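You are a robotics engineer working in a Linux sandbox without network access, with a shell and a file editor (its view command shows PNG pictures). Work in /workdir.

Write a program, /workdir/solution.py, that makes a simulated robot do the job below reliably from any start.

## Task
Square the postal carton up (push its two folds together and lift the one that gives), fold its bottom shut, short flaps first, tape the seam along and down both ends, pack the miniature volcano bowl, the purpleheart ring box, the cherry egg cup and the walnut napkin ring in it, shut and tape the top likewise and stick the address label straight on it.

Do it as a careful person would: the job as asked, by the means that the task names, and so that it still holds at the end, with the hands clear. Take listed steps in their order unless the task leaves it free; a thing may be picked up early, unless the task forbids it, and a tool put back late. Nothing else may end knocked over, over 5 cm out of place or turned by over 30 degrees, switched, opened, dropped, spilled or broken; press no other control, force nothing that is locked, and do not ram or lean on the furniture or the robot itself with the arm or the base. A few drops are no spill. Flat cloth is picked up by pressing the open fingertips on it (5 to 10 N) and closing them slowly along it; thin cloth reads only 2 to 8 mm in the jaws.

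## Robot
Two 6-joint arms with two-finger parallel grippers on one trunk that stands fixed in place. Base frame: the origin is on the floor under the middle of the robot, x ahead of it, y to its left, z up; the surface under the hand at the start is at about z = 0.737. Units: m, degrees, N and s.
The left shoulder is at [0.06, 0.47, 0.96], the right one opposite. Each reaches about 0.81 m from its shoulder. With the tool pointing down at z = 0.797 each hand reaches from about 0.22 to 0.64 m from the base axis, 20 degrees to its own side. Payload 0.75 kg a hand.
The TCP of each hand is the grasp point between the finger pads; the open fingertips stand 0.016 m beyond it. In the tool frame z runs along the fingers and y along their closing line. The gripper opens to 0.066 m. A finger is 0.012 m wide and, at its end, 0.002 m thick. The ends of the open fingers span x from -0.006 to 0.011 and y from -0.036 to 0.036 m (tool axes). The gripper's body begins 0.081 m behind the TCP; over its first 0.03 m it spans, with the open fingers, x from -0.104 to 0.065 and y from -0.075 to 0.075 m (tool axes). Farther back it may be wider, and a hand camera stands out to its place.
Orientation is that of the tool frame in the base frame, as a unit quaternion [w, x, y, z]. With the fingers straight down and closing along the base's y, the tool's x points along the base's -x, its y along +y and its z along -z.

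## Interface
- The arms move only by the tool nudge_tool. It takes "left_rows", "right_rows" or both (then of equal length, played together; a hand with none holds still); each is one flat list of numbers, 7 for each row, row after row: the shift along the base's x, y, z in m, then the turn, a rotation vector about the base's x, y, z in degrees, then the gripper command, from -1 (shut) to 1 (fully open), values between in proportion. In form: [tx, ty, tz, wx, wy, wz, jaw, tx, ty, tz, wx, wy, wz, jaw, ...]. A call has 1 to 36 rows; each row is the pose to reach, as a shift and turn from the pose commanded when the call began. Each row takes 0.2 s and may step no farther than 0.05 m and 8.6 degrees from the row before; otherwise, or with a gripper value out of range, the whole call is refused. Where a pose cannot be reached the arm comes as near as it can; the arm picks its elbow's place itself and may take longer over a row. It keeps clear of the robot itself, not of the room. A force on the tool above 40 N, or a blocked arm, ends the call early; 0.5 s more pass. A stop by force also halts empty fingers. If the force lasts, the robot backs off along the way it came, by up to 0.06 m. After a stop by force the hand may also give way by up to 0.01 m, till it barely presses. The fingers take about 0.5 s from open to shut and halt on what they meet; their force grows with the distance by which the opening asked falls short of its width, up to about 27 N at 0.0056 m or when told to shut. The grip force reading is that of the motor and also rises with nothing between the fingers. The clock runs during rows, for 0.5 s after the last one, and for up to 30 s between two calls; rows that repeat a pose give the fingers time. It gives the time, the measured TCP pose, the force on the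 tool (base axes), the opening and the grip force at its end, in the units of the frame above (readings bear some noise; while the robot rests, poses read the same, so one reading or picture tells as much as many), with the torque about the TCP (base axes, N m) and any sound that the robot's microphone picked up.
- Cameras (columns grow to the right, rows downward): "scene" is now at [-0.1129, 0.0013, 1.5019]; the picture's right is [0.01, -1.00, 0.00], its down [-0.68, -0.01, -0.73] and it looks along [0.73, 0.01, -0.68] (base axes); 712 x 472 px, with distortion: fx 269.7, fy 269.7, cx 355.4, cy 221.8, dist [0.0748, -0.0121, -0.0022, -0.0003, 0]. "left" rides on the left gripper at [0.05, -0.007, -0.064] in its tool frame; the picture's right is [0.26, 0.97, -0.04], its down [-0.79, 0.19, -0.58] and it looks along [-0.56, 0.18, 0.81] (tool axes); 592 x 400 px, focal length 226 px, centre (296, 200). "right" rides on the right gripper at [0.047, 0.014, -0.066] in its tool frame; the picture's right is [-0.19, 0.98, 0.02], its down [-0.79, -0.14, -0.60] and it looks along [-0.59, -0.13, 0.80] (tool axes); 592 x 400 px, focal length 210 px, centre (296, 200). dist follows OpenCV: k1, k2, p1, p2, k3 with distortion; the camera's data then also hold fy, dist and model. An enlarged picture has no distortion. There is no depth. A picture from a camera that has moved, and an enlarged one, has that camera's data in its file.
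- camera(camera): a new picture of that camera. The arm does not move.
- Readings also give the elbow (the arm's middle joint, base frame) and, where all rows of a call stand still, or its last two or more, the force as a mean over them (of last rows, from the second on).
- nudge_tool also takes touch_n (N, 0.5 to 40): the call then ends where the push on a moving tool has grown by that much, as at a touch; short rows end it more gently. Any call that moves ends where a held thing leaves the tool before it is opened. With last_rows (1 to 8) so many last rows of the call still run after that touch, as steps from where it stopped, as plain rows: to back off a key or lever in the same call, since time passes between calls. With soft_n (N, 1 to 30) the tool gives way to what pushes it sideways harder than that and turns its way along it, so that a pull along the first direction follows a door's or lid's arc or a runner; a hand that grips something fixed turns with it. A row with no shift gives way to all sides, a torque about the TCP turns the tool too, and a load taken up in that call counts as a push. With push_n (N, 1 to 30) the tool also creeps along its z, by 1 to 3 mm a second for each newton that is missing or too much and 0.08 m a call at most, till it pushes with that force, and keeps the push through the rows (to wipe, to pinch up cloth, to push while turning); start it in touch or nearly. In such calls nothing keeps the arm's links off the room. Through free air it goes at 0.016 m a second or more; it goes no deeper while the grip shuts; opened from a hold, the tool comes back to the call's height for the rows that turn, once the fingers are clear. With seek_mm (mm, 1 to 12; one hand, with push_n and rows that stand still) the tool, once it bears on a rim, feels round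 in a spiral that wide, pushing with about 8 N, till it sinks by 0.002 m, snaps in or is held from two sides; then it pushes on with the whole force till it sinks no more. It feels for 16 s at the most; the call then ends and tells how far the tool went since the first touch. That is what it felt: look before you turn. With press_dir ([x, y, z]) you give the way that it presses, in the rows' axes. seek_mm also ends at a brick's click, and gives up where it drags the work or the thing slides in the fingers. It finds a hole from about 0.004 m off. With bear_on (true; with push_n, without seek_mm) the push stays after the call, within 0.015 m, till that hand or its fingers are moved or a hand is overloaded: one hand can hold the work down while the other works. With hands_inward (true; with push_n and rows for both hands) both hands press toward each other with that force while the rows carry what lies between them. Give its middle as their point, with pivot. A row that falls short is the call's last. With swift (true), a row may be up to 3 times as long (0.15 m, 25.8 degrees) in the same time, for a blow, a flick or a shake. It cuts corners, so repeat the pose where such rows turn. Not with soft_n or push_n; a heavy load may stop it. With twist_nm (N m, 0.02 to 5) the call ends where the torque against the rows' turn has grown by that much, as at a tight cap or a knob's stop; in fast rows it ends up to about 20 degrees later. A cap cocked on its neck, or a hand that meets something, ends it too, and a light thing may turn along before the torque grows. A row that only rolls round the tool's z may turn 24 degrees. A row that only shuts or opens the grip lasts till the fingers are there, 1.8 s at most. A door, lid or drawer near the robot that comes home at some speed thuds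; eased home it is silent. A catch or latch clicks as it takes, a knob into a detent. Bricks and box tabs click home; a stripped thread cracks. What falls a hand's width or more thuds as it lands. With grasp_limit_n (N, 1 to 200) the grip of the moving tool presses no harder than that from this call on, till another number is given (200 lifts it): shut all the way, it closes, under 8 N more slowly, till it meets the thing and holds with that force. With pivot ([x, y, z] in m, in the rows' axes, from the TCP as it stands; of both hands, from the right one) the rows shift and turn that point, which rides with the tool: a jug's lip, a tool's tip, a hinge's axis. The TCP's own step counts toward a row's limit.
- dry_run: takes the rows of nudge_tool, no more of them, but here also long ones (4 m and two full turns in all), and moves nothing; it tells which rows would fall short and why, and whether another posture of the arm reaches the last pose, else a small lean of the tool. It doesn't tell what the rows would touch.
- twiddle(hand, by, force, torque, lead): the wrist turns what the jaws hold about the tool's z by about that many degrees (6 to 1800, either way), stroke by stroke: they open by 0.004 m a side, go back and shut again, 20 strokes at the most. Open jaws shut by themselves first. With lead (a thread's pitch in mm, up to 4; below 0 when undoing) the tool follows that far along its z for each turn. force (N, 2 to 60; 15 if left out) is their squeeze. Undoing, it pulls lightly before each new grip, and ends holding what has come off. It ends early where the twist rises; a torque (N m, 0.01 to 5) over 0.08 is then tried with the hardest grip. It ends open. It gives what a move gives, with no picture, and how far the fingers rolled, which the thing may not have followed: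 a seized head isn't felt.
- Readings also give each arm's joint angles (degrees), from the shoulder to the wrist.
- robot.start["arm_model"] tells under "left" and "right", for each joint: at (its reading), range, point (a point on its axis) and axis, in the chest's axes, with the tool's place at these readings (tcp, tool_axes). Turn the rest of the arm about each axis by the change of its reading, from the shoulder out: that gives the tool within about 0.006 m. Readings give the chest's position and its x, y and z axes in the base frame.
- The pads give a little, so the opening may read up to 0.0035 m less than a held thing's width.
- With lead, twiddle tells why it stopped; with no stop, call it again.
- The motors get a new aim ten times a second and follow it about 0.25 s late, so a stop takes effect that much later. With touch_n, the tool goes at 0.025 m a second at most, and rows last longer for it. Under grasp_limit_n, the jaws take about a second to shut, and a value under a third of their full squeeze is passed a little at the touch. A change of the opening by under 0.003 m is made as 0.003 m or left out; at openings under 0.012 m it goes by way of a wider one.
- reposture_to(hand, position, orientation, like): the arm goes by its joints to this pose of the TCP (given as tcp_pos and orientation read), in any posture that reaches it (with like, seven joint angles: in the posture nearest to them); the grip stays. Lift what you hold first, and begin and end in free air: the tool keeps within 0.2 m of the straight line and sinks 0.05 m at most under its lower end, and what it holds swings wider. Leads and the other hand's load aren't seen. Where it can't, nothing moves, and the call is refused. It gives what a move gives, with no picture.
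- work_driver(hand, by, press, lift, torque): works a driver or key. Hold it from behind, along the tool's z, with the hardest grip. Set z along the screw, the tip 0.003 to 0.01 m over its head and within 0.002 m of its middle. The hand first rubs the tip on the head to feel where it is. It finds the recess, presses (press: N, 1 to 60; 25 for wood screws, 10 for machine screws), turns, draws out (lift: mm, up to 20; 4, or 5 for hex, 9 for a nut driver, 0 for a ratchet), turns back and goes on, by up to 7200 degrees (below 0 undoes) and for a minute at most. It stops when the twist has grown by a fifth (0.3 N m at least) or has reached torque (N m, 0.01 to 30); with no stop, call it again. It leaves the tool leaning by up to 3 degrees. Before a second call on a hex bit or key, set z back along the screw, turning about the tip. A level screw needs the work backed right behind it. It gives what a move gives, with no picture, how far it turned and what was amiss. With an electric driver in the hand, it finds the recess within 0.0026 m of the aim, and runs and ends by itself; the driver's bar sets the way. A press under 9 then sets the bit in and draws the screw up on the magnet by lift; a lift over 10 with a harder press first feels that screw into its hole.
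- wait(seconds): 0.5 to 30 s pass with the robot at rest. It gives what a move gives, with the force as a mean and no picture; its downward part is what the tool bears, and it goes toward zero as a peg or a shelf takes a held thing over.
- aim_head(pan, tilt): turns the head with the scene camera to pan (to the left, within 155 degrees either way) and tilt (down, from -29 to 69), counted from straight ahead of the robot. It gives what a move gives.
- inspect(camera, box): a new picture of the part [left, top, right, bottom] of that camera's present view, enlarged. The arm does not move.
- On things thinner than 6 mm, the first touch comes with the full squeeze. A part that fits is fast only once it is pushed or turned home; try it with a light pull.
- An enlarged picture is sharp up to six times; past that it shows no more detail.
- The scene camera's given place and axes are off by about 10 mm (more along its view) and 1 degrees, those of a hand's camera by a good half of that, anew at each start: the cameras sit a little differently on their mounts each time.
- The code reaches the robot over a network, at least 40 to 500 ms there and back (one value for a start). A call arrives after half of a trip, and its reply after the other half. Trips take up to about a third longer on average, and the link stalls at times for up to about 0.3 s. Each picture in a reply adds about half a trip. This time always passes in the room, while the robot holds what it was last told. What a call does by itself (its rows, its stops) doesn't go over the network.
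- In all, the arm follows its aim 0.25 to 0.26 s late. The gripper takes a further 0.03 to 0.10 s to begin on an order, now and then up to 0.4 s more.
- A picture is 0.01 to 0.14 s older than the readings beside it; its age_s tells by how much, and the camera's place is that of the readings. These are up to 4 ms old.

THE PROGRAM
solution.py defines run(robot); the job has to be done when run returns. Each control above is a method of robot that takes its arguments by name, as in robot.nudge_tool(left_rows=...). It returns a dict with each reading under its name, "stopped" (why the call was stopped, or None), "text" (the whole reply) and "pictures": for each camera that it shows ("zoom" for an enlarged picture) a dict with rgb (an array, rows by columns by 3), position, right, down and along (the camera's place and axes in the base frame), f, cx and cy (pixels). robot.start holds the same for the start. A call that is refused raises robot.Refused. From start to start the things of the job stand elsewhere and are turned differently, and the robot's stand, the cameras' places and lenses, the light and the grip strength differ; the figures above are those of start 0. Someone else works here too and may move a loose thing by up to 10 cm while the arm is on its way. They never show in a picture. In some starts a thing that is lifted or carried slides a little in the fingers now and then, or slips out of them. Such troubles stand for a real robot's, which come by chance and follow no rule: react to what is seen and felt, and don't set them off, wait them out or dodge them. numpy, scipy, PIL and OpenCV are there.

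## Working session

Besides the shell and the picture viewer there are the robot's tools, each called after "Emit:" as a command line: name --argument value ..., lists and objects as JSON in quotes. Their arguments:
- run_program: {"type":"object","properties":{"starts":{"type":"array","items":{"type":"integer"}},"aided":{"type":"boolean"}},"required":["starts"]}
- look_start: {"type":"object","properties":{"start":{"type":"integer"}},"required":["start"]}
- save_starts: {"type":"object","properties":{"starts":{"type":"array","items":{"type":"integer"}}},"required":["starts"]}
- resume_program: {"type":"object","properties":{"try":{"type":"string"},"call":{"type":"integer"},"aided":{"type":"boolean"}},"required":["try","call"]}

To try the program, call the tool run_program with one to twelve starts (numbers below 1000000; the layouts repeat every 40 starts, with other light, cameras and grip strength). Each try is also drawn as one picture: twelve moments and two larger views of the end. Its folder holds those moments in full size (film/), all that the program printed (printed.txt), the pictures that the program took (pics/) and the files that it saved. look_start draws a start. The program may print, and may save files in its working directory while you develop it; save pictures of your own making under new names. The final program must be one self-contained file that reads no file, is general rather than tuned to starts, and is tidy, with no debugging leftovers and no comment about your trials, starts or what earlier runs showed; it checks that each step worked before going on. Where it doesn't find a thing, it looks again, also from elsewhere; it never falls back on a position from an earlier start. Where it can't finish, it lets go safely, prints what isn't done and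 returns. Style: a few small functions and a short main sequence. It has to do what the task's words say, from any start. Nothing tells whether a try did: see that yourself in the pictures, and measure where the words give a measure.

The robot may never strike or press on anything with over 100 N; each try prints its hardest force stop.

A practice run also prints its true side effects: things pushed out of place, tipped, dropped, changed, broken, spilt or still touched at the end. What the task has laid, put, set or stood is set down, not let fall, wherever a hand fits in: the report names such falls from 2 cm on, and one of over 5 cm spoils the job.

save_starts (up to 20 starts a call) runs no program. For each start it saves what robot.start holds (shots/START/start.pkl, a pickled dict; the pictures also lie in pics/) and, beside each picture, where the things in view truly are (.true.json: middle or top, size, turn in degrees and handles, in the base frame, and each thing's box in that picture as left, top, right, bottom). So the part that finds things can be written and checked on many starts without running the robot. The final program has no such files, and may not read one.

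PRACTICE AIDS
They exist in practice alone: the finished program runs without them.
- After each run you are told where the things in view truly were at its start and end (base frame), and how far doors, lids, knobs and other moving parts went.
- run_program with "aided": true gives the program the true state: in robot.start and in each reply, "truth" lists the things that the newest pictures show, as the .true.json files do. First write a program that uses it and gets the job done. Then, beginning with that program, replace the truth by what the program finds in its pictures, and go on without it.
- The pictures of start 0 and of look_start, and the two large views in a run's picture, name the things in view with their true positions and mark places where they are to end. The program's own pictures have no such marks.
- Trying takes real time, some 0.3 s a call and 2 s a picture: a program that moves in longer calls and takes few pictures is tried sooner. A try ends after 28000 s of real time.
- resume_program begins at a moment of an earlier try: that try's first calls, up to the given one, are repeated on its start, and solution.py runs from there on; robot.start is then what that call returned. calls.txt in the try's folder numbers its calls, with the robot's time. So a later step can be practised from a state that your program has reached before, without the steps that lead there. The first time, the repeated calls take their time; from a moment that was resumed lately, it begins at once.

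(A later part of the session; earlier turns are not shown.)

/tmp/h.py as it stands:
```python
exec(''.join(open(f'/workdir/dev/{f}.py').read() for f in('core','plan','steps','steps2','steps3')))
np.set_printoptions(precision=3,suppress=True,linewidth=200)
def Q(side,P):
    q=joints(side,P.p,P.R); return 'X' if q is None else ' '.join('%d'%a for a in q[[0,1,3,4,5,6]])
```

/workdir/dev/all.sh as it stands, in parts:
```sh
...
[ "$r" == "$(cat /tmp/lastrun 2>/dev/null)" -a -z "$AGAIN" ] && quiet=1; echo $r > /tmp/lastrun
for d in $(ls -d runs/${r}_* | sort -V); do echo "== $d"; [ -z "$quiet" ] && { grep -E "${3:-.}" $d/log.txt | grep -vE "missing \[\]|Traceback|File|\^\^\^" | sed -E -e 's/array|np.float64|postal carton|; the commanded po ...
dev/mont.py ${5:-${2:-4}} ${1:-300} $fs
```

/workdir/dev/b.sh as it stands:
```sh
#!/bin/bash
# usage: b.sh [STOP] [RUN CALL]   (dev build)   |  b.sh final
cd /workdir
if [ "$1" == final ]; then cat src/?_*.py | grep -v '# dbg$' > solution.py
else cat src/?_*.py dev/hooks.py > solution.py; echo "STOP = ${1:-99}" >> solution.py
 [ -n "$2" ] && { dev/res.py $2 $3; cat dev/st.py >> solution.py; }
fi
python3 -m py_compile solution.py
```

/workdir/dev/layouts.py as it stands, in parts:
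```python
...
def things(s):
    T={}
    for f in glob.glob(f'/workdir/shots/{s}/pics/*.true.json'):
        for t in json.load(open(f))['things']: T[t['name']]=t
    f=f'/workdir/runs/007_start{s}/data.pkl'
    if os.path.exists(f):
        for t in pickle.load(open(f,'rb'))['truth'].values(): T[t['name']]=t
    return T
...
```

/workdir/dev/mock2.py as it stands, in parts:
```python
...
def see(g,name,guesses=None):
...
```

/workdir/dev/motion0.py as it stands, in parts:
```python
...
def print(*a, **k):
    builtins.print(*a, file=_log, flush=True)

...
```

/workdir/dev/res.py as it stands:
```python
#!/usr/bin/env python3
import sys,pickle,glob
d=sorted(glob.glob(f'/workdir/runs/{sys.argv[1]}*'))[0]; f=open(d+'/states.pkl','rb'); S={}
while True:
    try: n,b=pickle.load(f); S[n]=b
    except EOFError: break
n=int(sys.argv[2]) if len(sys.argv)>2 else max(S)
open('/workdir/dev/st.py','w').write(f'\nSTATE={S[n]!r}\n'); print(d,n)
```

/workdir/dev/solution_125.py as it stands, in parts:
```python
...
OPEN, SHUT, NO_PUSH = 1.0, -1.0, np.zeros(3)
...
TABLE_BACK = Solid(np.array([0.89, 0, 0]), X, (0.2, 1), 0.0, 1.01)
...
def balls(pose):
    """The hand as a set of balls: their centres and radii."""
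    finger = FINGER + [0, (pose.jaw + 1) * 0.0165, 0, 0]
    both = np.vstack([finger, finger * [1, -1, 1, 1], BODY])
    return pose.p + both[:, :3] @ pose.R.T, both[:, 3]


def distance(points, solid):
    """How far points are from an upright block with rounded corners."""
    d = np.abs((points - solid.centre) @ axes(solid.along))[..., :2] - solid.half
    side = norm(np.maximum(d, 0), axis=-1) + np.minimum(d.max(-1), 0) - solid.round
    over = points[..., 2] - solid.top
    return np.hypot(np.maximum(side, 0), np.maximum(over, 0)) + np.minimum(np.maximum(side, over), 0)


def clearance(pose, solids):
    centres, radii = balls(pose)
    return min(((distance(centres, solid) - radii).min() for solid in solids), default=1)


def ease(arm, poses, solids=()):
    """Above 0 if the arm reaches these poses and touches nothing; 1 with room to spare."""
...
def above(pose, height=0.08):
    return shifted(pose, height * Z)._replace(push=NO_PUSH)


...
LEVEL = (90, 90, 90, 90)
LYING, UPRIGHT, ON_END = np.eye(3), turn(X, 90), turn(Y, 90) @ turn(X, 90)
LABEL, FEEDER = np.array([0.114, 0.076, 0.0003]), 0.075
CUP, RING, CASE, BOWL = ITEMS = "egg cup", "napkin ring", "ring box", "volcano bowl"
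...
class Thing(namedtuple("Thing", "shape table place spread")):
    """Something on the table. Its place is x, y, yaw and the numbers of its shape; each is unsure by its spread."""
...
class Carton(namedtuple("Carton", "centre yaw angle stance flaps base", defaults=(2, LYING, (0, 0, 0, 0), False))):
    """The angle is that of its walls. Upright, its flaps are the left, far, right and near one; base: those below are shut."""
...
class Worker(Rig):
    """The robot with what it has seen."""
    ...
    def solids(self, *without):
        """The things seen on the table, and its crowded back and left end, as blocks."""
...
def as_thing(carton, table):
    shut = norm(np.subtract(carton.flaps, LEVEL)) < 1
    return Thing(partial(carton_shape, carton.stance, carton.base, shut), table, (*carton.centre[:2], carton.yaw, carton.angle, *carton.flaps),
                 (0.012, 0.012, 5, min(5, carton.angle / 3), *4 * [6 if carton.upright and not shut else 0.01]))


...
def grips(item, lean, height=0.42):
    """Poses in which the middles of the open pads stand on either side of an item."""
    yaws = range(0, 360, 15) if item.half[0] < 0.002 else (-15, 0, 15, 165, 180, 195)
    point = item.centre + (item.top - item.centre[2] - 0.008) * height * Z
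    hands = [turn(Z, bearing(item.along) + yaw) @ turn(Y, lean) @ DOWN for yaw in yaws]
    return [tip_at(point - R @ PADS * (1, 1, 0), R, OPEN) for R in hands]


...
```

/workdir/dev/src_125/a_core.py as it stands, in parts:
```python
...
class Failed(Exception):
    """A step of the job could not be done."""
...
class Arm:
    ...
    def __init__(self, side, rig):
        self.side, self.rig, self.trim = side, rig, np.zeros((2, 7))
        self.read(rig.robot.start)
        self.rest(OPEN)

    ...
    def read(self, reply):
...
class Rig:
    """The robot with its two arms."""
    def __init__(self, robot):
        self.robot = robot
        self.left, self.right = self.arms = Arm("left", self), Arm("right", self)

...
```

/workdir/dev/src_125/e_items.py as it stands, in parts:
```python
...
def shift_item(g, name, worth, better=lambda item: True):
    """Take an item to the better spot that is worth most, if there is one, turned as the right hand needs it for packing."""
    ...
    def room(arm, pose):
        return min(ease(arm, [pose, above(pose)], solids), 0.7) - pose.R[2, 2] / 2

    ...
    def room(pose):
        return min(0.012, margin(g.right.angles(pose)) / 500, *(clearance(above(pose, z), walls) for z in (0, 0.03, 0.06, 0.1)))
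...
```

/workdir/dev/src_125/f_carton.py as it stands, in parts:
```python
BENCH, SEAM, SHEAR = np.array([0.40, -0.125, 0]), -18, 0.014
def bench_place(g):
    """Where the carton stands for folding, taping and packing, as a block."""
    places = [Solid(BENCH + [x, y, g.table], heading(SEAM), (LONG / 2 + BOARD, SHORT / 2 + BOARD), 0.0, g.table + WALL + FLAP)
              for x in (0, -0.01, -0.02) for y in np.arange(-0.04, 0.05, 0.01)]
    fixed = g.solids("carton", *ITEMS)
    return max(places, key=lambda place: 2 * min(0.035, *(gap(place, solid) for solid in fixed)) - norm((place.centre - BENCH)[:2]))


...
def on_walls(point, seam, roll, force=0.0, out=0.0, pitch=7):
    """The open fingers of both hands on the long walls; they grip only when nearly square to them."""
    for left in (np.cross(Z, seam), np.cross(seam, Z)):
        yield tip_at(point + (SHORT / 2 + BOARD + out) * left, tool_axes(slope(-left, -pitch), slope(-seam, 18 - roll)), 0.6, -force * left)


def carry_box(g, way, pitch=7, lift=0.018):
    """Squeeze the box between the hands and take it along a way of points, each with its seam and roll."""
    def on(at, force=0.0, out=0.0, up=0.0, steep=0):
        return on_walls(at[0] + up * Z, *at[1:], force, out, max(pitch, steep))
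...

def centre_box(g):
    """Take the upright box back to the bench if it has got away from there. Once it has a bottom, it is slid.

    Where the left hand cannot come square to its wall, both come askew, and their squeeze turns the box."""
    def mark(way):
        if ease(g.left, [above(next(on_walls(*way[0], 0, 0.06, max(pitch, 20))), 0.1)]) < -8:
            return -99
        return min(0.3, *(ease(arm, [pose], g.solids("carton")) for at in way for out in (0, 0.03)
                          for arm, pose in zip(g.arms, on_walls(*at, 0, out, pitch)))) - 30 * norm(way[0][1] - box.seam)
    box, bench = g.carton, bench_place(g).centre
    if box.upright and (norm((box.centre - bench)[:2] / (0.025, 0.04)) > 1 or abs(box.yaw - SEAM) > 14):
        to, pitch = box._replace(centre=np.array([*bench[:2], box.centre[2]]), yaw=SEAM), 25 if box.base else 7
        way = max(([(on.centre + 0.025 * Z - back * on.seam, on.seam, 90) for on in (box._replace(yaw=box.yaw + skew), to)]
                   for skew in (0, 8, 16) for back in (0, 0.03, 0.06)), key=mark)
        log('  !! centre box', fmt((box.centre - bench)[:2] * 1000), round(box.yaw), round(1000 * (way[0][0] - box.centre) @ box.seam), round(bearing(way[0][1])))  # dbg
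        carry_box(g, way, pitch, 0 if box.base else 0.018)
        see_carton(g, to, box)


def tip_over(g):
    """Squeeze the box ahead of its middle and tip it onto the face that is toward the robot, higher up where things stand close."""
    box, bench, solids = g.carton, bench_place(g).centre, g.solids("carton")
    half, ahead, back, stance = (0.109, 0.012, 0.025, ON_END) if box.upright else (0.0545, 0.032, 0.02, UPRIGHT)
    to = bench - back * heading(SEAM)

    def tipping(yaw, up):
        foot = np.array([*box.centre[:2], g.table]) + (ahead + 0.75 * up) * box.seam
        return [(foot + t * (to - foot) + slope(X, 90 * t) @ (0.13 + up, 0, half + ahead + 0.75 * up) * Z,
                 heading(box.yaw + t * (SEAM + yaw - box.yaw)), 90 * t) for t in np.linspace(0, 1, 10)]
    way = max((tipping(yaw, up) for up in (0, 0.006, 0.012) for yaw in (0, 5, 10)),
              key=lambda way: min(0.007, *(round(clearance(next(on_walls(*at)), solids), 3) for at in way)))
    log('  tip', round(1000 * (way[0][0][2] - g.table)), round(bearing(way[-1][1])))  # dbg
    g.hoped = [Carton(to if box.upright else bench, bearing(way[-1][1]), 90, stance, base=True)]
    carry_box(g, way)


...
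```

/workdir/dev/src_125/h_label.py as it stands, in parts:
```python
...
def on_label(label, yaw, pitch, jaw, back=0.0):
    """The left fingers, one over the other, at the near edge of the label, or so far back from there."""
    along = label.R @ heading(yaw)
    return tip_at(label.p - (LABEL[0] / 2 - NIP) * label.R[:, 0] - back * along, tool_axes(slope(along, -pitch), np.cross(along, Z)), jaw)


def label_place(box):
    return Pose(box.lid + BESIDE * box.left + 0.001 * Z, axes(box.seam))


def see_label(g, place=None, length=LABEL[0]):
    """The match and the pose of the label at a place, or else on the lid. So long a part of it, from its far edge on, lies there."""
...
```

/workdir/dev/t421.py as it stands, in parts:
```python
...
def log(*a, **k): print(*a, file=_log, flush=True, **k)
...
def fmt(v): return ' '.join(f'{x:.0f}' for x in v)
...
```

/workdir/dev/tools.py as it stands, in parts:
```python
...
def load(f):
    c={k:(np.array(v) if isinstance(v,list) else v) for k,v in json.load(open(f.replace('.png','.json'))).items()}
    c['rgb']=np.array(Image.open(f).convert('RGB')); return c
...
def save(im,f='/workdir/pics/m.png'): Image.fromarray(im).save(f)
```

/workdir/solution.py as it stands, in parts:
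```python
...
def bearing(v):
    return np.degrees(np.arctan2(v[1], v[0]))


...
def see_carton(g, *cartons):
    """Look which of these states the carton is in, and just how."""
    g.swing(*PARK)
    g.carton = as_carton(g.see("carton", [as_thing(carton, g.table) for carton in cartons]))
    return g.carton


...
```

```bash
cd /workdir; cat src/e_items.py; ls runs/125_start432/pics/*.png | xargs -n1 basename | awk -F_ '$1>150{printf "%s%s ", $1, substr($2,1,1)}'
```

```text
SLOTS = {BOWL: (-0.039, 0.033), CASE: (0.025, 0.034), CUP: (-0.01, -0.024), RING: (0.05, -0.034)}
PACKING_LEAN, PACKING_YAW, PADS = -24, 65, np.array([0.003, 0, -0.009])


def grips(item, lean, height=0.42):
    """Poses in which the middles of the open pads stand on either side of an item."""
    yaws = range(0, 360, 15) if item.half[0] < 0.002 else (-15, 0, 15, 165, 180, 195)
    point = item.centre + (item.top - item.centre[2] - 0.008) * height * Z
    hands = [turn(Z, bearing(item.along) + yaw) @ turn(Y, lean) @ DOWN for yaw in yaws]
    return [tip_at(point - R @ PADS * (1, 1, 0), R, OPEN) for R in hands]


def check_grip(arm, name, width):
    if arm.gap < width:
        raise Failed(f"the {name} is not in the hand")


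def pick(g, arm, name, grip):
    arm.swing(above(grip))
    g.approach(name, **{arm.side: above(grip, 0.042)})
    arm.move(grip, step=0.012)
    if arm.force[2] > 12:
        arm.move(above(grip))
        raise Failed(f"the fingers came down on the {name}")
    arm.move(grip._replace(jaw=SHUT), hold=3, grasp_limit_n=15)
    note(g, 'grip', name)  # dbg
    check_grip(arm, name, 0.025)
    arm.move(above(arm.goal), step=0.018)
    check_grip(arm, name, 0.025)


def put(arm, name, pose, height):
    """Set an item down, open the fingers just clear of it and go up."""
    arm.swing(above(pose, height)._replace(jaw=SHUT))
    arm.move(above(pose, 0.4 * height)._replace(jaw=SHUT), step=0.02, free=True)
    arm.move(pose._replace(jaw=SHUT), step=0.01)
    note(arm.rig, 'put', name)  # dbg
    check_grip(arm, name, 0.025)
    arm.move(pose._replace(jaw=min(OPEN, (arm.gap + 0.012) / 0.033 - 1)), hold=3, grasp_limit_n=200)
    arm.move(above(arm.goal, height), step=0.018)


def free_spots(g, thing, solids):
    """Spots on the table, each with a mark that is 0 if it looks bare but for a thing and has room around it, and less otherwise."""
    spots = np.array(list(product(np.arange(0.28, 0.52, 0.01), np.arange(-0.04, 0.35, 0.01), [g.table])))
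    shot, disc = g.look(spots, 0.05), np.array([r * heading(a) for r in (0.012, 0.024) for a in range(0, 360, 15)])
    shot.blank(thing.parts)
    spots = spots[spots[:, 0] > np.polyval(g.edge, spots[:, 1]) + 0.045]
    edges = sample(norm(cv2.GaussianBlur(shot.edges, (0, 0), 4), axis=-1), shot.pixel(spots[:, None] + disc)).max(1)
    room = np.min([distance(spots, solid._replace(top=9)) for solid in solids], 0)
    return zip(np.minimum(0, (room - 0.045) / 0.02) + np.minimum(0, 0.15 - edges) * 3, spots)


def shift_item(g, name, worth, better=lambda item: True):
    """Take an item to the better spot that is worth most, if there is one, turned as the right hand needs it for packing."""
    thing, solids = g.things[name], g.solids(name)
    item = thing.solid
    places = [(mark, item._replace(centre=spot, along=heading(PACKING_YAW))) for mark, spot in free_spots(g, thing, solids) if mark > -0.8]
    spots = sorted((mark + worth(there), *there.centre) for mark, there in places if better(there))[-12:]
    if not spots:
        log('  !! no better spot', name)  # dbg
        return

    def room(arm, pose):
        return min(ease(arm, [pose, above(pose)], solids), 0.7) - pose.R[2, 2] / 2

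    def ways(arm, lean):
        first, grip = best_of((room(arm, grip) - higher, grip) for higher, more in product((0, 0.25), (-5, 0, 5))
                              for grip in grips(item, lean + more, 0.42 + higher))
        for (mark, *spot), yaw in product(spots, range(-120, 121, 20)):
            place, askew = moved(grip, turn(Z, yaw), item.centre, np.array(spot)), abs(item.along @ heading(PACKING_YAW + 90 - yaw))
            yield first + room(arm, place) + mark - abs(yaw) / 1500 - 80 * item.half[0] * askew, (arm, grip, place, spot, yaw)
    arm, grip, place, spot, yaw = best_of(way for arm in g.arms for lean in range(-60, 46, 15) for way in ways(arm, lean))[1]
    log('  shift', name, arm.side, fmt(item.centre * 1000), '->', fmt(np.array(spot) * 1000), yaw, fmt([s[0] * 100 for s in spots]), 'ease', fmt([100 * ease(arm, [p, above(p)], solids) for p in (grip, place)]), f'{grip.R[2, 2]:.2f}')  # dbg
    if room(arm, grip) < -0.3:
        raise Failed(f"the {name} is out of reach")
    pick(g, arm, name, grip)
    put(arm, name, place, 0.08)
    g.things[name] = thing._replace(place=(*spot[:2], thing.place[2] + yaw, *thing.place[3:]))
    g.swing(*PARK)
    g.see(name)


def packing_grip(g, item, solids):
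    """How easily the right hand takes an item, leaning as it must in the box, and its grip for that."""
    def mark(pose):
        easy = min(ease(g.right, [pose, above(pose)], solids), 0.8)
        return easy - abs(g.right.angles(pose)[6]) / 1000 if easy > 0 else easy
    return best_of((mark(pose), pose) for pose in grips(item, PACKING_LEAN))


def box_walls(box):
    """The walls and the flaps of the upright box, as blocks."""
    sides = zip((box.left, box.seam, -box.left, -box.seam), box.flaps, 2 * ((SHORT, LONG), (LONG, SHORT)))
    points = [(box.lid + (span + BOARD) / 2 * out + r * slope(out, 90 + fold), out, length)
              for out, fold, (span, length) in sides for r in np.linspace(0, FLAP, 4)]
    return [Solid(point, out, (0, length / 2), BOARD / 2, point[2] + BOARD) for point, out, length in points]


def put_in(g, name, grip):
    """Lower an item to its own place on the floor of the box. The tall ones stand where the short flaps do not sweep."""
    box, walls = g.carton, box_walls(g.carton)
    spots = {other: [*box.centre[:2], g.table] + axes(box.seam) @ (*slot, 2 * BOARD + 0.002) for other, slot in SLOTS.items()}
    packed = [bounds(placed(rigid_shape(other), Pose(spots[other], LYING)), 0) for other in ITEMS if other not in g.things]

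    def room(pose):
        return min(0.012, margin(g.right.angles(pose)) / 500, *(clearance(above(pose, z), walls) for z in (0, 0.03, 0.06, 0.1)))
    place = max((moved(grip._replace(jaw=0.7), turn(Z, box.yaw + np.copysign(yaw, SLOTS[name][1])) @ turn(Y, PACKING_LEAN) @ DOWN @ grip.R.T,
                       g.things[name].solid.centre, spots[name]) for yaw in range(33, 148, 3)),
                key=lambda pose: room(pose) + 0.4 * min(0.004, clearance(pose, packed)))
    log('  in', name, round(1000 * room(place)), round(1000 * clearance(place, packed)), round(bearing(-place.R[:, 0]) - box.yaw))  # dbg
    pick(g, g.right, name, grip)
    try:
        put(g.right, name, place, 0.195)
    finally:
        if np.all(np.abs((g.right.tip - box.centre) @ axes(box.seam))[:2] < (LONG / 2, SHORT / 2)):
            del g.things[name]


def unpacked(g):
    return [name for name in ITEMS if name in g.things]


def pack_one(g):
    """Pack an item that the right hand can take; if there is none, bring one within its reach."""
    items = {name: g.see(name).solid for name in unpacked(g)}
    options = {name: packing_grip(g, item, g.solids(name)) for name, item in items.items()}
    name = max(items, key=lambda name: options[name][0])
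    log('  pack', name, fmt([100 * o[0] for o in options.values()]))  # dbg
    if options[name][0] > 0.2 - 0.1 * g.attempt:
        return put_in(g, name, options[name][1])
    name = max(items, key=lambda name: max(ease(g.left, [grip], g.solids(name)) for grip in grips(items[name], 0)) / 10
               - norm(items[name].centre[:2] - (0.3, 0.12)))
    solids = g.solids(name)
    shift_item(g, name, lambda item: packing_grip(g, item._replace(half=(0.003, 0)), solids)[0] - item.centre[0])
151z 152z 153z 154z 155z 156z 157z 162z 165z 166z 181z 182z 183z 188z 191z 192z 207z 208z 209z 212z 265z 266z 267z 276z 277z 278z 287z 288z 289z 297z 298z 299z 308z 309z 310z 319z 
```

```bash
cd /workdir; grep -n "def square_up" -B62 -A22 src/f_carton.py | sed -n '1,200p' | cut -d- -f2- | awk '/^def (spare_room|clear|make|square_up|squaring|in_the|room)/{p=1} p' | grep -v '# dbg$'; cd dev; python3 pp.py 125_start432 207 209 212 265 267 276 278 289 319; python3 -c "
from PIL import Image
im=Image.open('/workdir/pics/m.png'); im.resize((1050,700)).save('/workdir/pics/m.png')"
```

```text
def spare_room(flat, to, bench, item):
    """How far an item is out of the way of sliding the carton to a place, squaring it there and standing it on the bench."""
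    return min(gap(item, bench) - 0.03, (item.centre - bench.centre) @ heading(SEAM + 90) - 0.125, leaning_room(to, item),
               *(clearance(on_folds(to, angle, out=0.015)[0], [item]) - 0.008 for angle in (2, 45, 97)),
               *(gap(item, footprint(on)) - 0.005 for on in slide_way(flat, to)[1:]))


def squaring_place(g, flat, bench, bother):
    """The place for squaring that the hands reach well and that asks for the least moving about."""
    fixed, items = g.solids("carton", *ITEMS), [g.things[name].solid for name in ITEMS]

    def mark(to):
        hands = [on_folds(to, 2, out=0.008), on_folds(to, 45), on_folds(to, 70), *((on_folds(to, 97)[0], astride(to, a)) for a in (30, 137))]
        room = min(ease(arm, poses, fixed) for arm, poses in zip(g.arms, zip(*hands)))
        if room < 0:
            return room - 9
        gaps = [min(gap(footprint(t), solid) for solid in [PLATFORM, *fixed]) for t in slide_way(flat, to)]
        return (min(room, 0.6) + 50 * min(0, min(gaps) - min(gaps[0], 0.015), *(leaning_room(to, solid) for solid in fixed))
                + strength(hands[0][1].p) / 20 - 0.15 * sum(spare_room(flat, to, bench, item) < 0 for item in items)
                - bother * (to is not flat) - norm(to.centre - flat.centre) - abs(to.yaw - flat.yaw) / 200)
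    return max([flat] + [flat._replace(centre=np.array([x, y, flat.centre[2]]), yaw=yaw) for x in np.arange(0.36, 0.45, 0.02)
                         for y in np.arange(-0.26, -0.05, 0.02) for yaw in (flat.yaw, -90, -75, -60)], key=mark)


def make_room(g, room):
    """Shift the items that lack room, as far toward the robot as may be."""
    for name in sorted(ITEMS, key=lambda name: -g.things[name].place[1]):
        if room(g.things[name].solid) < 0 and room(g.see(name).solid) < 0:
            lack = room(g.things[name].solid)
            shift_item(g, name, lambda item: 40 * min(room(item), 0.014) - item.centre @ (2, 1, 0), lambda item: room(item) > lack + 0.01)


159:def square_up(g):
    bench = bench_place(g)
    for bother in (0.15, 0.3, 0.5) if g.carton.angle < 55 else ():
        flat = lying(left_fold(g.carton), g.carton.yaw)
        to = squaring_place(g, flat, bench, bother + g.carton.angle / 100)
        make_room(g, partial(spare_room, flat, to, bench))
        if to is flat:
            break
        slide(g, flat, to)
        see_carton(g, *(lying(left_fold(on), on.yaw, g.carton.angle) for on in slide_way(flat, to)[3:]))
    push_folds(g, g.carton, (11, 7, 15)[g.attempt % 3])


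def stand(g):
    """Take the open carton by a long bottom flap and stand it on its top flaps; while it hangs, it shears away from the robot."""
    carton, (u, v, w) = g.carton, g.carton.axes.T
    to = Carton(bench_place(g).centre + (FLAP + WALL / 2) * Z, SEAM, 180 - carton.angle, UPRIGHT)
    hinge = carton.centre + (SHORT * slope(u, carton.angle) + BOARD * w) / 2 - (WALL / 2 + BOARD) * v

    def way(bend, yaw):
        grip = tip_at(hinge - 0.038 * v, turn(w, yaw) @ tool_axes(v, u), SHUT)
        bent, edge = moved(grip, turn(u, -bend), hinge, hinge), hinge - FLAP * v
```

View /workdir/pics/m.png

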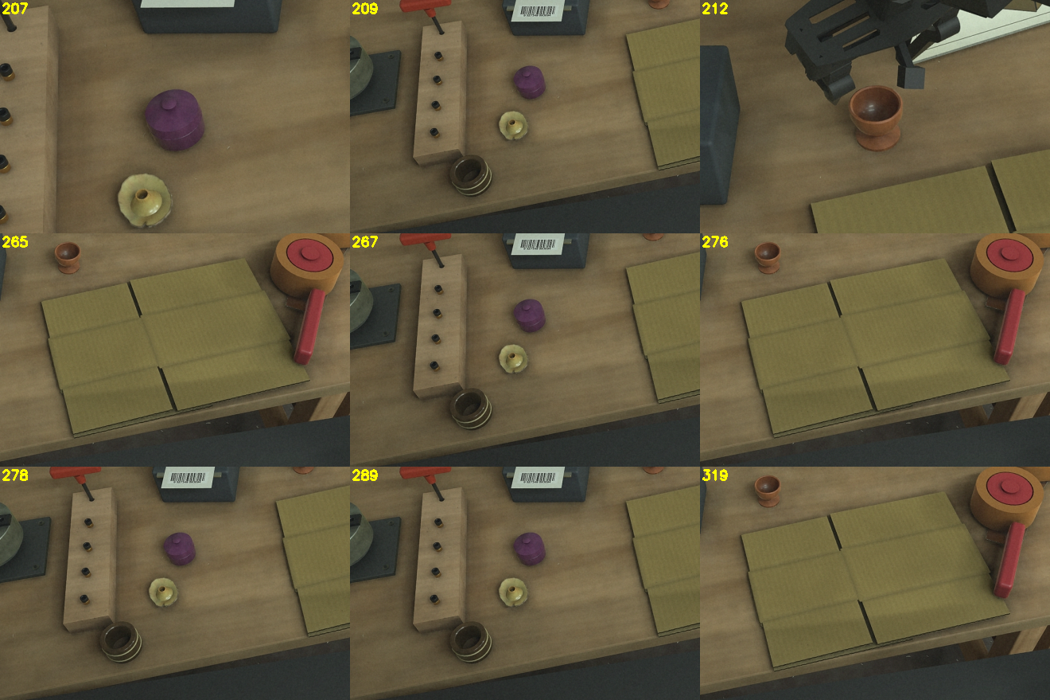

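```bash
cd /workdir; for r in runs/12[235]_start*; do n=$(grep reposture $r/calls.txt | awk '{printf "%s(%ds) ", $1, $2}'); [ -n "$n" ] && echo $r $n; done; sed -n '186,200p' runs/125_start432/calls.txt | awk '{printf "%s %s %s | ", $1,$2,substr($4,1,5)}'; echo; grep -n "class Failed" -A3 src/a_core.py; cat > /tmp/t2.py <<'E'
import os; os.chdir('/tmp')
exec(open('/workdir/dev/solution_125.py').read())
import pickle,glob
class R: start=pickle.load(open(sorted(glob.glob('/workdir/shots/*/start.pkl'))[0],'rb'))
g=Worker.__new__(Worker); Rig.__init__(g,R); g.table=.734; g.things={}
for p in ((.573,-.07),(.578,-.061),(.279,.223),(.35,.22),(.42,.21),(.3,.16),(.32,.06)):
    it=Thing(partial(rigid_shape,CUP),g.table,(*p,0,1),None).solid
    print(p,[[round(max(ease(a,[q,above(q)],[TABLE_BACK]) for q in grips(it,l)),1) for l in range(-60,46,15)] for a in g.arms].__repr__().replace('np.float64',''))
E
python3 /tmp/t2.py; cat dev/M.sh; ls shots | tr '\n' ' '
```

```text
runs/122_start405 243(455s) 244(455s)
runs/122_start406 377(749s)
runs/123_start414 204(455s) 205(456s)
runs/123_start418 465(1031s)
runs/123_start421 636(1242s) 717(1423s) 718(1424s)
runs/125_start425 211(407s) 212(408s)
runs/125_start426 248(474s) 249(475s)
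runs/125_start431 233(422s) 234(423s)
runs/125_start435 685(1316s) 686(1317s)
186 304.7 wait | 187 305.9 nudge | 188 307.5 nudge | 189 309.0 wait | 190 309.8 nudge | 191 310.6 nudge | 192 311.3 nudge | 193 312.1 nudge | 194 312.9 nudge | 195 313.6 nudge | 196 314.4 nudge | 197 315.1 nudge | 198 315.9 nudge | 199 316.6 nudge | 200 317.4 nudge | 
19:class Failed(Exception):
20-    """A step of the job could not be done."""
21-
22-
(0.573, -0.07) [[-9.0, -9.0, -9.0, -9.0, -9.0, -9.0, -9.0, -9.0], [(1.0), 1.0, 1.0, -9.0, -9.0, 0.2, 1.0, 1.0]]
(0.578, -0.061) [[-9.0, -9.0, -9.0, -9.0, -9.0, -9.0, -9.0, -9.0], [(1.0), 0.9, 1.0, -9.0, -9.0, -9.0, 1.0, 0.9]]
(0.279, 0.223) [[1.0, 1.0, 1.0, 1.0, 1.0, 1.0, 1.0, 1.0], [0.1, (-0.1), -9.0, -9.0, -9.0, -9.0, -9.0, (-0.3)]]
(0.35, 0.22) [[1.0, 1.0, 1.0, 1.0, 1.0, 1.0, 1.0, 1.0], [-9.0, -9.0, -9.0, -9.0, -9.0, -9.0, -9.0, -9.0]]
(0.42, 0.21) [[1.0, 1.0, 1.0, 1.0, 1.0, 1.0, 1.0, 1.0], [-9.0, -9.0, -9.0, -9.0, -9.0, -9.0, -9.0, -9.0]]
(0.3, 0.16) [[1.0, 1.0, 1.0, 1.0, 1.0, 1.0, 1.0, 1.0], [(0.8), (0.7), 0.7, -9.0, -9.0, -9.0, 0.8, (0.7)]]
(0.32, 0.06) [[1.0, 1.0, 1.0, 1.0, 1.0, 1.0, 1.0, 1.0], [1.0, 1.0, 1.0, 1.0, 0.6, 1.0, 1.0, 1.0]]
#!/bin/bash
cd /workdir; echo ${@:-0 1 2 3 4 5 6 7 8 9 10 11 14 15 17 18 19 23 25 26 28} | tr ' ' '\n' | OMP_NUM_THREADS=1 xargs -P2 -I{} sh -c "python3 dev/mock2.py {} 2>&1 | grep -E '!!|ABORT|rror|FAIL|line ' | sed 's/^/{}/'"
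0 1 10 11 12 13 14 15 16 17 18 19 2 20 21 22 23 237 24 25 26 27 28 29 3 30 31 32 33 34 35 36 37 38 39 4 5 6 7 8 9 
```

```bash
cd /workdir; python3 - <<'E'
def sub(f,a,b):
    s=open(f).read(); assert s.count(a)==1,(f,a,s.count(a)); open(f,'w').write(s.replace(a,b))
sub('src/a_core.py','''    """A step of the job could not be done."""
''','''    """A step of the job could not be done."""


class OutOfReach(Failed):
    """No hand can take an item to where it is wanted."""
''')
sub('src/e_items.py','''    if room(arm, grip) < -0.3:
        raise Failed(f"the {name} is out of reach")''','''    if room(arm, grip) < -0.3 or room(arm, place) < -8:
        raise OutOfReach(f"the {name} is out of reach")''')
sub('src/f_carton.py','''    """Shift the items that lack room, as far toward the robot as may be."""''','''    """Shift the items that lack room, as far toward the robot as may be; if need be, by way of a spot that both hands reach."""''')
sub('src/f_carton.py','''            shift_item(g, name, lambda item: 40 * min(room(item), 0.014) - item.centre @ (2, 1, 0), lambda item: room(item) > lack + 0.01)
''','''            aside = lambda item: 40 * min(room(item), 0.014) - item.centre @ (2, 1, 0), lambda item: room(item) > lack + 0.01
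            try:
                shift_item(g, name, *aside)
            except OutOfReach:
                shift_item(g, name, lambda item: -3 * norm(item.centre[:2] - (0.32, 0.04)))
                shift_item(g, name, *aside)
''')
E
dev/b.sh 1; (OMP_NUM_THREADS=1 timeout 500 python3 dev/mock2.py 32 2>&1 | grep -E 'shift|!!|ABORT|rror|FAIL|DONE' | cut -c1-160); ls runs/125_start435/pics/*.png | xargs -n1 basename | awk -F_ '$1>680{printf "%s%s ", $1, substr($2,1,1)}'; echo; sed -n '672,690p' runs/125_start435/calls.txt | awk '{printf "%s %s %s | ", $1,$2,substr($4,1,5)}'
```

```text
682z 684z 686z 692z 694z 697z 700z 703z 705z 707z 713z 722z 723z 724z 726r 727z 729z 730z 734z 737z 738z 752z 753z 754z 755z 758z 761z 762z 771z 773z 785z 786z 787z 806z 807z 808z 
672 1286.0 nudge | 673 1286.1 inspe | 674 1286.3 inspe | 675 1290.9 nudge | 676 1294.9 nudge | 677 1295.0 inspe | 678 1299.8 nudge | 679 1303.8 nudge | 680 1303.9 inspe | 681 1305.2 inspe | 682 1309.9 nudge | 683 1313.9 nudge | 684 1316.1 nudge | 685 1316.9 repos | 686 1317.7 repos | 687 1319.3 wait | 688 1320.5 nudge | 689 1323.1 nudge | 690 1324.6 wait | 
```

```bash
cd /workdir; OMP_NUM_THREADS=1 timeout 500 python3 dev/mock2.py 32 2>&1 | tail -5 | cut -c1-200; sed -n '1,50p' src/h_label.py | grep -v '# dbg$'; cd dev; python3 pp.py 125_start435 730 734 737 738 753 754 758 762 771; python3 -c "
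from PIL import Image
im=Image.open('/workdir/pics/m.png'); im.resize((1050,700)).save('/workdir/pics/m.png')"
```

```text
32 missing ['postal carton', 'screw rack']


NIP, BESIDE = 0.014, 0.03


def on_label(label, yaw, pitch, jaw, back=0.0):
    """The left fingers, one over the other, at the near edge of the label, or so far back from there."""
    along = label.R @ heading(yaw)
    return tip_at(label.p - (LABEL[0] / 2 - NIP) * label.R[:, 0] - back * along, tool_axes(slope(along, -pitch), np.cross(along, Z)), jaw)


def label_place(box):
    return Pose(box.lid + BESIDE * box.left + 0.001 * Z, axes(box.seam))


def see_label(g, place=None, length=LABEL[0]):
    """The match and the pose of the label at a place, or else on the lid. So long a part of it, from its far edge on, lies there."""
    place, flat_part = place or label_place(g.carton), block((LABEL[0] - length) / 2 * X, np.diag([length, *LABEL[1:]]))
    guess = Thing(lambda: [flat_part], place.p[2], (*place.p[:2], bearing(place.R[:, 0])), (0.008, 0.008, 5))
    shot = g.look(place.p, 0.1)
    shot.keep_white()
    match, found = fit(shot, guess.model, guess.place, guess.spread, (16, 8, 4, 2, 1))
    return match, guess._replace(place=found).pose


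def take_label(g):
    """Pinch the label where it stands out from the feeder and peel it off; gives the angle at which the hand holds it."""
    (match, label), solids = see_label(g, above(g.see("label feeder").pose, FEEDER)), g.solids("label feeder")
    if match < 0.3:
        raise Failed("the label is not on the feeder")

    def mark(yaw):
        poses = on_label(label, yaw, 18, 0, 0.05), on_label(label, yaw, 18, 0)
        return min(0.8, ease(g.left, poses, solids), ease(g.left, [on_label(label_place(g.carton), yaw, 27, SHUT)])) - abs(yaw) / 100
    yaw = max(range(-25, 26, 5), key=mark)
    on = partial(on_label, label, yaw, 18)
    g.approach("label feeder", above(on(0, 0.05), 0.1))
    g.left.move(on(0, 0.05), on(0, 0.025), step=0.02, free=True)
    g.left.move(on(0), above(on(SHUT), 0.003), step=0.008, hold=3)
    g.left.move(*(above(on(SHUT, 0.3 * up), up) for up in (0.01, 0.1)), step=0.006)
    return yaw


def dab(g, label, along, force, up=0.0):
    return tip_at(label.p + along * label.R[:, 0] + up * Z, tool_axes(slope(g.carton.seam, -75), -g.carton.seam), 0.2, -force * Z)
```

View /workdir/pics/m.png

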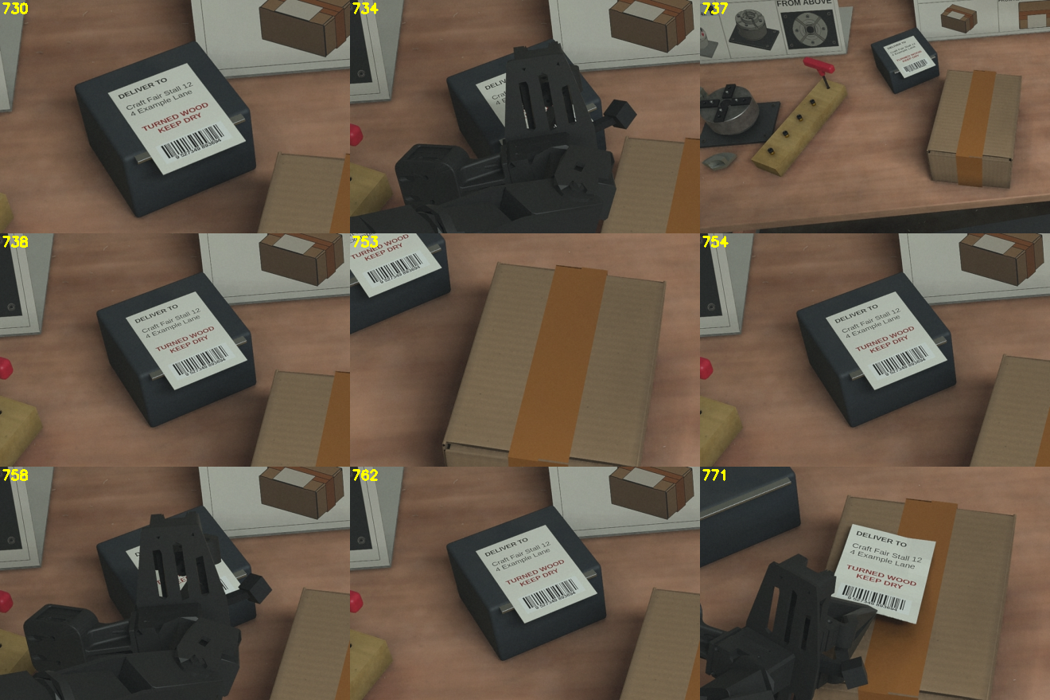

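```bash
cd /workdir; sed -n '51,90p' src/h_label.py | grep -v '# dbg$' | head -22; sed -n '1,5p' src/f_carton.py; cat > /tmp/t3.py <<'E'
import os; os.chdir('/tmp')
exec(open('/workdir/dev/solution_125.py').read())
import pickle,glob,json
class R: start=pickle.load(open(sorted(glob.glob('/workdir/shots/*/start.pkl'))[0],'rb'))
g=Worker.__new__(Worker); Rig.__init__(g,R); g.table=.735
def lab(s):
    for f in glob.glob(f'/workdir/shots/{s}/pics/*.true.json'):
        T=json.load(open(f)); T=T['things'] if isinstance(T,dict) else T
        for t in T:
            if t['name']=='address label': return (*t['centre'][:2],t['yaw']+90)
def ev(pl,c,yaw,show=False):
    g.carton=Carton(np.array([*c,g.table+.0545]),yaw,90,UPRIGHT,LEVEL,True); g.things['carton']=as_thing(g.carton,g.table)
    label=above(g.things['label feeder'].pose,FEEDER); solids=g.solids('label feeder')
    def mark(yaw):
        poses = on_label(label, yaw, 18, 0, 0.05), on_label(label, yaw, 18, 0)
        return min(0.8, ease(g.left, poses, solids), ease(g.left, [on_label(label_place(g.carton), yaw, 27, SHUT)])) - abs(yaw) / 100
    y=max(range(-25,26,5),key=mark)
    if show:
        for yy in range(-25,1,5): print(yy,round(mark(yy),2),round(ease(g.left, [on_label(label_place(g.carton), yy, 27, SHUT)]),2),[round(1000*clearance(on_label(label,yy,18,0,b),solids)) for b in (.05,.025,0)])
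        C,r=balls(on_label(label,y,18,0,.05)); print(np.round(1000*(distance(C,g.things['carton'].solid)-r))[20:])
    return y,round(1000*min(clearance(on_label(label,y,18,0,b),[g.things['carton'].solid]) for b in (.05,.025,0)))
for s in range(40):
    pl=lab(s)
    if not pl: continue
    g.things={'label feeder':Thing(partial(rigid_shape,'label feeder'),g.table,pl,None)}; b=bench_place(g).centre[:2]
    r=[ev(pl,b+d,-18) for d in ((0,0),(.01,.03),(.02,.01),(0,-.02),(-.02,-.02))]
    if min(x[1] for x in r)<8: print(s,pl,np.round(b,3),r)
    if s==35: print(ev(pl,(.415,-.10),-18,True))
E
python3 /tmp/t3.py
```

```text
def lay_label(g):
    """Lay the label beside the seam, set it straight by sight, and pin it with the right hand while the left lets go."""
    yaw, place = take_label(g), label_place(g.carton)
    on = partial(on_label, place, yaw)
    g.left.move(above(on(18, SHUT), 0.1), step=0.02, free=True)
    g.left.move(above(on(18, SHUT), 0.04), above(on(22, SHUT), 0.02), step=0.006)
    for _ in range(4):
        match, label = see_label(g, length=0.06)
        if match < 0.2:
            raise Failed("the label is not in the hand")
        if norm(label.p - place.p) < 0.004 and norm(rotvec(label.R @ place.R.T)) < 1.5:
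            break
        on = partial(on_label, moved(on.args[0], place.R @ label.R.T, label.p, place.p), yaw)
        g.left.move(above(on(22, SHUT), 0.035), above(on(22, SHUT), 0.02), step=0.004)
    g.left.move(above(on(27, SHUT), 0.009), step=0.004)
    g.right.swing(dab(g, label, 0.04, 0, 0.1))
    g.right.move(dab(g, label, 0.04, 0, 0.02), free=True)
    g.right.move(dab(g, label, 0.04, 0), dab(g, label, 0.04, 7), step=0.006)
    g.left.move(g.left.goal._replace(jaw=-0.8), hold=2)
    g.left.move(above(on(27, -0.8, 0.04), 0.011), step=0.004)
    g.left.move(above(shifted(on(27, -0.8, 0.06), 0.14 * g.carton.left)))


BENCH, SEAM, SHEAR = np.array([0.40, -0.125, 0]), -18, 0.014


30 (0.606, 0.092, 32.0) [ 0.4   -0.125] [(-25, 27), (-25, 6), (-25, 22), (-20, 26), (-20, 30)]
35 (0.62, 0.034, 22.0) [ 0.4   -0.125] [(-25, 14), (-20, -13), (-25, -1), (-25, 33), (-25, 39)]
-25 -1.11 0.96 [-13, -8, -1]
-20 -1.06 1.0 [-13, -13, -7]
-15 -1.26 1.0 [-17, -13, -13]
-10 -9.1 1.0 [-32, -19, -13]
-5 -9.05 1.0 [-46, -32, -18]
0 -9.0 1.0 [-60, -44, -28]
[ 53.  57.  30.  30.  15.   8.  12.   2.   9.  -1. -10.  -2.  44.  80.
 -13.]
(-20, -13)
39 (0.57, 0.066, 19.0) [ 0.4   -0.125] [(-15, 17), (-25, 6), (-25, 22), (-10, 25), (-10, 25)]
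```

```bash
cd /workdir; python3 - <<'E'
def sub(f,a,b):
    s=open(f).read(); assert s.count(a)==1,(f,a,s.count(a)); open(f,'w').write(s.replace(a,b))
s=open('src/f_carton.py').read()
old=s[s.index('def centre_box(g):'):s.index('def tip_over(g):')]
new='''def move_box(g, spot):
    """Take the upright box to a spot. Once it has a bottom, it is slid.

    Where the left hand cannot come square to its wall, both come askew, and their squeeze turns the box."""
    box, solids = g.carton, g.solids("carton")
    to, pitch = box._replace(centre=np.array([*spot[:2], box.centre[2]]), yaw=SEAM), 25 if box.base else 7

    def mark(way):
        if ease(g.left, [above(next(on_walls(*way[0], 0, 0.06, max(pitch, 20))), 0.1)]) < -8:
            return -99
        return min(0.3, *(ease(arm, [pose], solids) for at in way for out in (0, 0.03)
                          for arm, pose in zip(g.arms, on_walls(*at, 0, out, pitch)))) - 30 * norm(way[0][1] - box.seam)
    way = max(([(on.centre + 0.025 * Z - back * on.seam, on.seam, 90) for on in (box._replace(yaw=box.yaw + skew), to)]
               for skew in (0, 8, 16) for back in (0, 0.03, 0.06)), key=mark)
    log('  !! centre box', fmt((box.centre - spot)[:2] * 1000), round(box.yaw), round(1000 * (way[0][0] - box.centre) @ box.seam), round(bearing(way[0][1])))  # dbg
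    carry_box(g, way, pitch, 0 if box.base else 0.018)
    see_carton(g, to, box)


def centre_box(g):
    """Take the upright box back to the bench if it has got away from there."""
    box, bench = g.carton, bench_place(g).centre
    if box.upright and (norm((box.centre - bench)[:2] / (0.025, 0.04)) > 1 or abs(box.yaw - SEAM) > 14):
        move_box(g, bench)


'''
sub('src/f_carton.py',old,new)
sub('src/h_label.py','''    (match, label), solids = see_label(g, above(g.see("label feeder").pose, FEEDER)), g.solids("label feeder")
''','''    (match, label), yaws = see_label(g, above(g.see("label feeder").pose, FEEDER)), range(-25, 26, 5)
''')
sub('src/h_label.py','''        poses = on_label(label, yaw, 18, 0, 0.05), on_label(label, yaw, 18, 0)
''','''        poses, solids = [on_label(label, yaw, 18, 0, back) for back in (0.05, 0)], g.solids("label feeder")
''')
sub('src/h_label.py','''    yaw = max(range(-25, 26, 5), key=mark)
''','''    if clearance(on_label(label, max(yaws, key=mark), 18, 0, 0.05), [g.things["carton"].solid]) < 0.008:
        move_box(g, bench_place(g).centre - 0.015 * Y)
    yaw = max(yaws, key=mark)
''')
E
dev/b.sh; sed -i 's/\[g.things\["carton"\].solid\]) < 0.008:/[g.things["carton"].solid]) < 0.8:/' solution.py; OMP_NUM_THREADS=1 timeout 550 python3 dev/mock2.py 0 2>&1 | grep -E '!!|ABORT|rror|FAIL|DONE|^== 1[5-9]' | cut -c1-160; dev/b.sh 1; grep -c "solid\]) < 0.008" solution.py
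```

```text
1
```

```bash
cd /workdir; cut -c1-140 dev/mock2.py | tail -12; dev/b.sh; sed -i 's/\[g.things\["carton"\].solid\]) < 0.008:/[g.things["carton"].solid]) < 0.8:/' solution.py; OMP_NUM_THREADS=1 timeout 550 python3 dev/mock2.py 0 2>&1 | tail -5 | cut -c1-160; dev/b.sh 1
```

```text
    t=G[-2] if len(G)==5 else G[-1] if len(G)==3 else G[0]
    if name not in g.things:
        r=T[{'carton':'postal carton','label feeder':'label'}.get(name,name)]; c=V(*r['centre']); yaw=r.get('yaw',0)+90*(name=='label feeder
        if name=='carton': c=c+.075*heading(yaw)
        if name=='screw rack': yaw+=90
        t=t._replace(place=(*c[:2],yaw,*t.place[3:]),table=g.table)
    g.things[name]=t; g.matches[name]=1; return t
Worker.see=see; Worker.look_closely=lambda g,name,G:(1,G[0]); NOTES=False
calibrate=lambda g:0; near_edge=lambda g:(.08,.28) if s in("6","10") else (0,.27 if s in("0","4","20","21","23") else .24)
fit=lambda shot,model,guess,*a,**k:(1,np.array(guess,float)); covered=lambda *a:True; seen=lambda *a:0
if len(sys.argv)>2: STOP=int(sys.argv[2])
run(Mock()); os.system(f"echo '#' {s}; grep -E '!!|FAILED|Error|ABORT|line |  (shift|place|in|label yaw|stand) ' log.txt | cut -c1-150 | uni
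  shift napkin ring left 420 160 737 -> 320 110 737 -20 41 41 42 43 44 46 46 47 47 48 48 48 ease 94 100 -1.00
  in napkin ring 9 19 -54
  shift egg cup left 471 107 737 -> 320 110 737 0 42 43 44 45 45 46 46 47 47 48 48 48 ease 100 100 -1.00
  in egg cup 12 0 -138
  label yaw -5 0.75
```

```bash
cd /workdir; cp src/h_label.py /tmp/h.py; sed -i 's/solid\]) < 0.008:/solid]) < 0.8:/' src/h_label.py; OMP_NUM_THREADS=1 timeout 550 python3 dev/mock2.py 0 2>&1 | tail -3 | cut -c1-160; cp /tmp/h.py src/h_label.py; dev/b.sh 1; grep -c "solid\]) < 0.008" solution.py
```

```text
  in egg cup 12 0 -138
  !! centre box -0 15 -18 0 -18
  label yaw 0 0.77
1
```

Emit:
run_program --starts '[432]' --aided true

```text
start 432: the program ran to its end; ended at 433 s after 259 calls; force stops 0; side effects: none; picture: runs/126_start432/film.png
truly, at the start (base frame, m): postal carton middle [0.387, -0.12, 0.736], turned -85.0 degrees; miniature volcano bowl middle [0.354, 0.169, 0.744], turned 24.0 degrees; postal carton inside top [0.343, -0.124, 0.813], turned -85.0 degrees; purpleheart ring box middle [0.426, 0.078, 0.755], turned -48.0 degrees; cherry egg cup middle [0.573, -0.07, 0.753], turned 69.0 degrees; walnut napkin ring middle [0.308, 0.082, 0.751], turned -1.0 degrees; address label middle [0.549, 0.115, 0.809], turned -99.0 degrees; jaw screw middle [0.343, 0.271, 0.768], turned -177.0 degrees; jaw screw middle [0.389, 0.273, 0.768], turned -177.0 degrees; postal carton back wall middle [0.401, -0.269, 0.745], turned to 178.0 degrees (shut 90.0, open 0.0); postal carton back bottom flap middle [0.312, -0.277, 0.745], turned to 0.0 degrees (shut 90.0, open 0.0); red hex key middle [0.534, 0.282, 0.791], turned -87.0 degrees; screw rack middle [0.435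, 0.276, 0.753], turned -87.0 degrees; postal carton left wall middle [0.385, -0.09, 0.743], turned to 2.0 degrees (shut 90.0, open 0.0); postal carton front bottom flap middle [0.299, -0.128, 0.736], turned to 0.0 degrees (shut 90.0, open 0.0); postal carton left bottom flap middle [0.3, -0.098, 0.743], turned to 0.0 degrees (shut 90.0, open 0.0)
truly, at the end (base frame, m): postal carton middle [0.361, -0.073, 0.736], turned -85.0 degrees; miniature volcano bowl middle [0.354, 0.169, 0.744], turned 24.0 degrees; postal carton inside top [0.316, -0.078, 0.813], turned -85.0 degrees; purpleheart ring box middle [0.427, 0.146, 0.755], turned -49.0 degrees; cherry egg cup middle [0.445, 0.204, 0.753], turned 28.0 degrees; walnut napkin ring middle [0.279, 0.222, 0.751], turned 19.0 degrees; address label middle [0.549, 0.115, 0.809], turned -99.0 degrees; dovetail jaw middle [0.28, 0.531, 0.748], turned 25.0 degrees; dovetail jaw middle [0.404, 0.546, 0.748], turned 51.0 degrees; jaw screw middle [0.343, 0.271, 0.768], turned -177.0 degrees; dovetail jaw middle [0.308, 0.607, 0.748], turned 47.0 degrees; jaw screw middle [0.389, 0.273, 0.768], turned -177.0 degrees; red hex key middle [0.534, 0.282, 0.791], turned -87.0 degrees; screw rack middle [0.435, 0.276, 0.753], turned -87.0 degrees; red tape gun middle [0.453, -0.434, 0.763], turned -33.0 degrees; dovetail jaw middle [0.491, 0.632, 0.748], turned 90.0 degrees
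truly, parts that move: postal carton back wall turns from 90 (shut) to 0 (open) degrees: 178 at the start, 45 to 178 on the way, 87.7 at the end; postal carton back bottom flap turns from 90 (shut) to 0 (open) degrees: 0 at the start, 0 to 0.4 on the way, 0.4 at the end; postal carton left wall turns from 90 (shut) to 0 (open) degrees: 2 at the start, 2 to 98.4 on the way, 92.3 at the end; postal carton front bottom flap turns from 90 (shut) to 0 (open) degrees: 0 at the start, 0 to 0.2 on the way, 0.2 at the end; postal carton left bottom flap turns from 90 (shut) to 0 (open) degrees: 0 at the start, 0 to 0.3 on the way, 0.3 at the end; postal carton left top flap turns from 90 (shut) to 0 (open) degrees: 0 at the start, 0 to 0 on the way, 0 at the end; postal carton front top flap turns from 90 (shut) to 0 (open) degrees: 0 at the start, 0 to 0.2 on the way, 0.2 at the end; postal carton back top flap turns from 90 (shut) to 0 (open) degrees: 0 at the start, 0 to 0 on the way, 0 at the end
```

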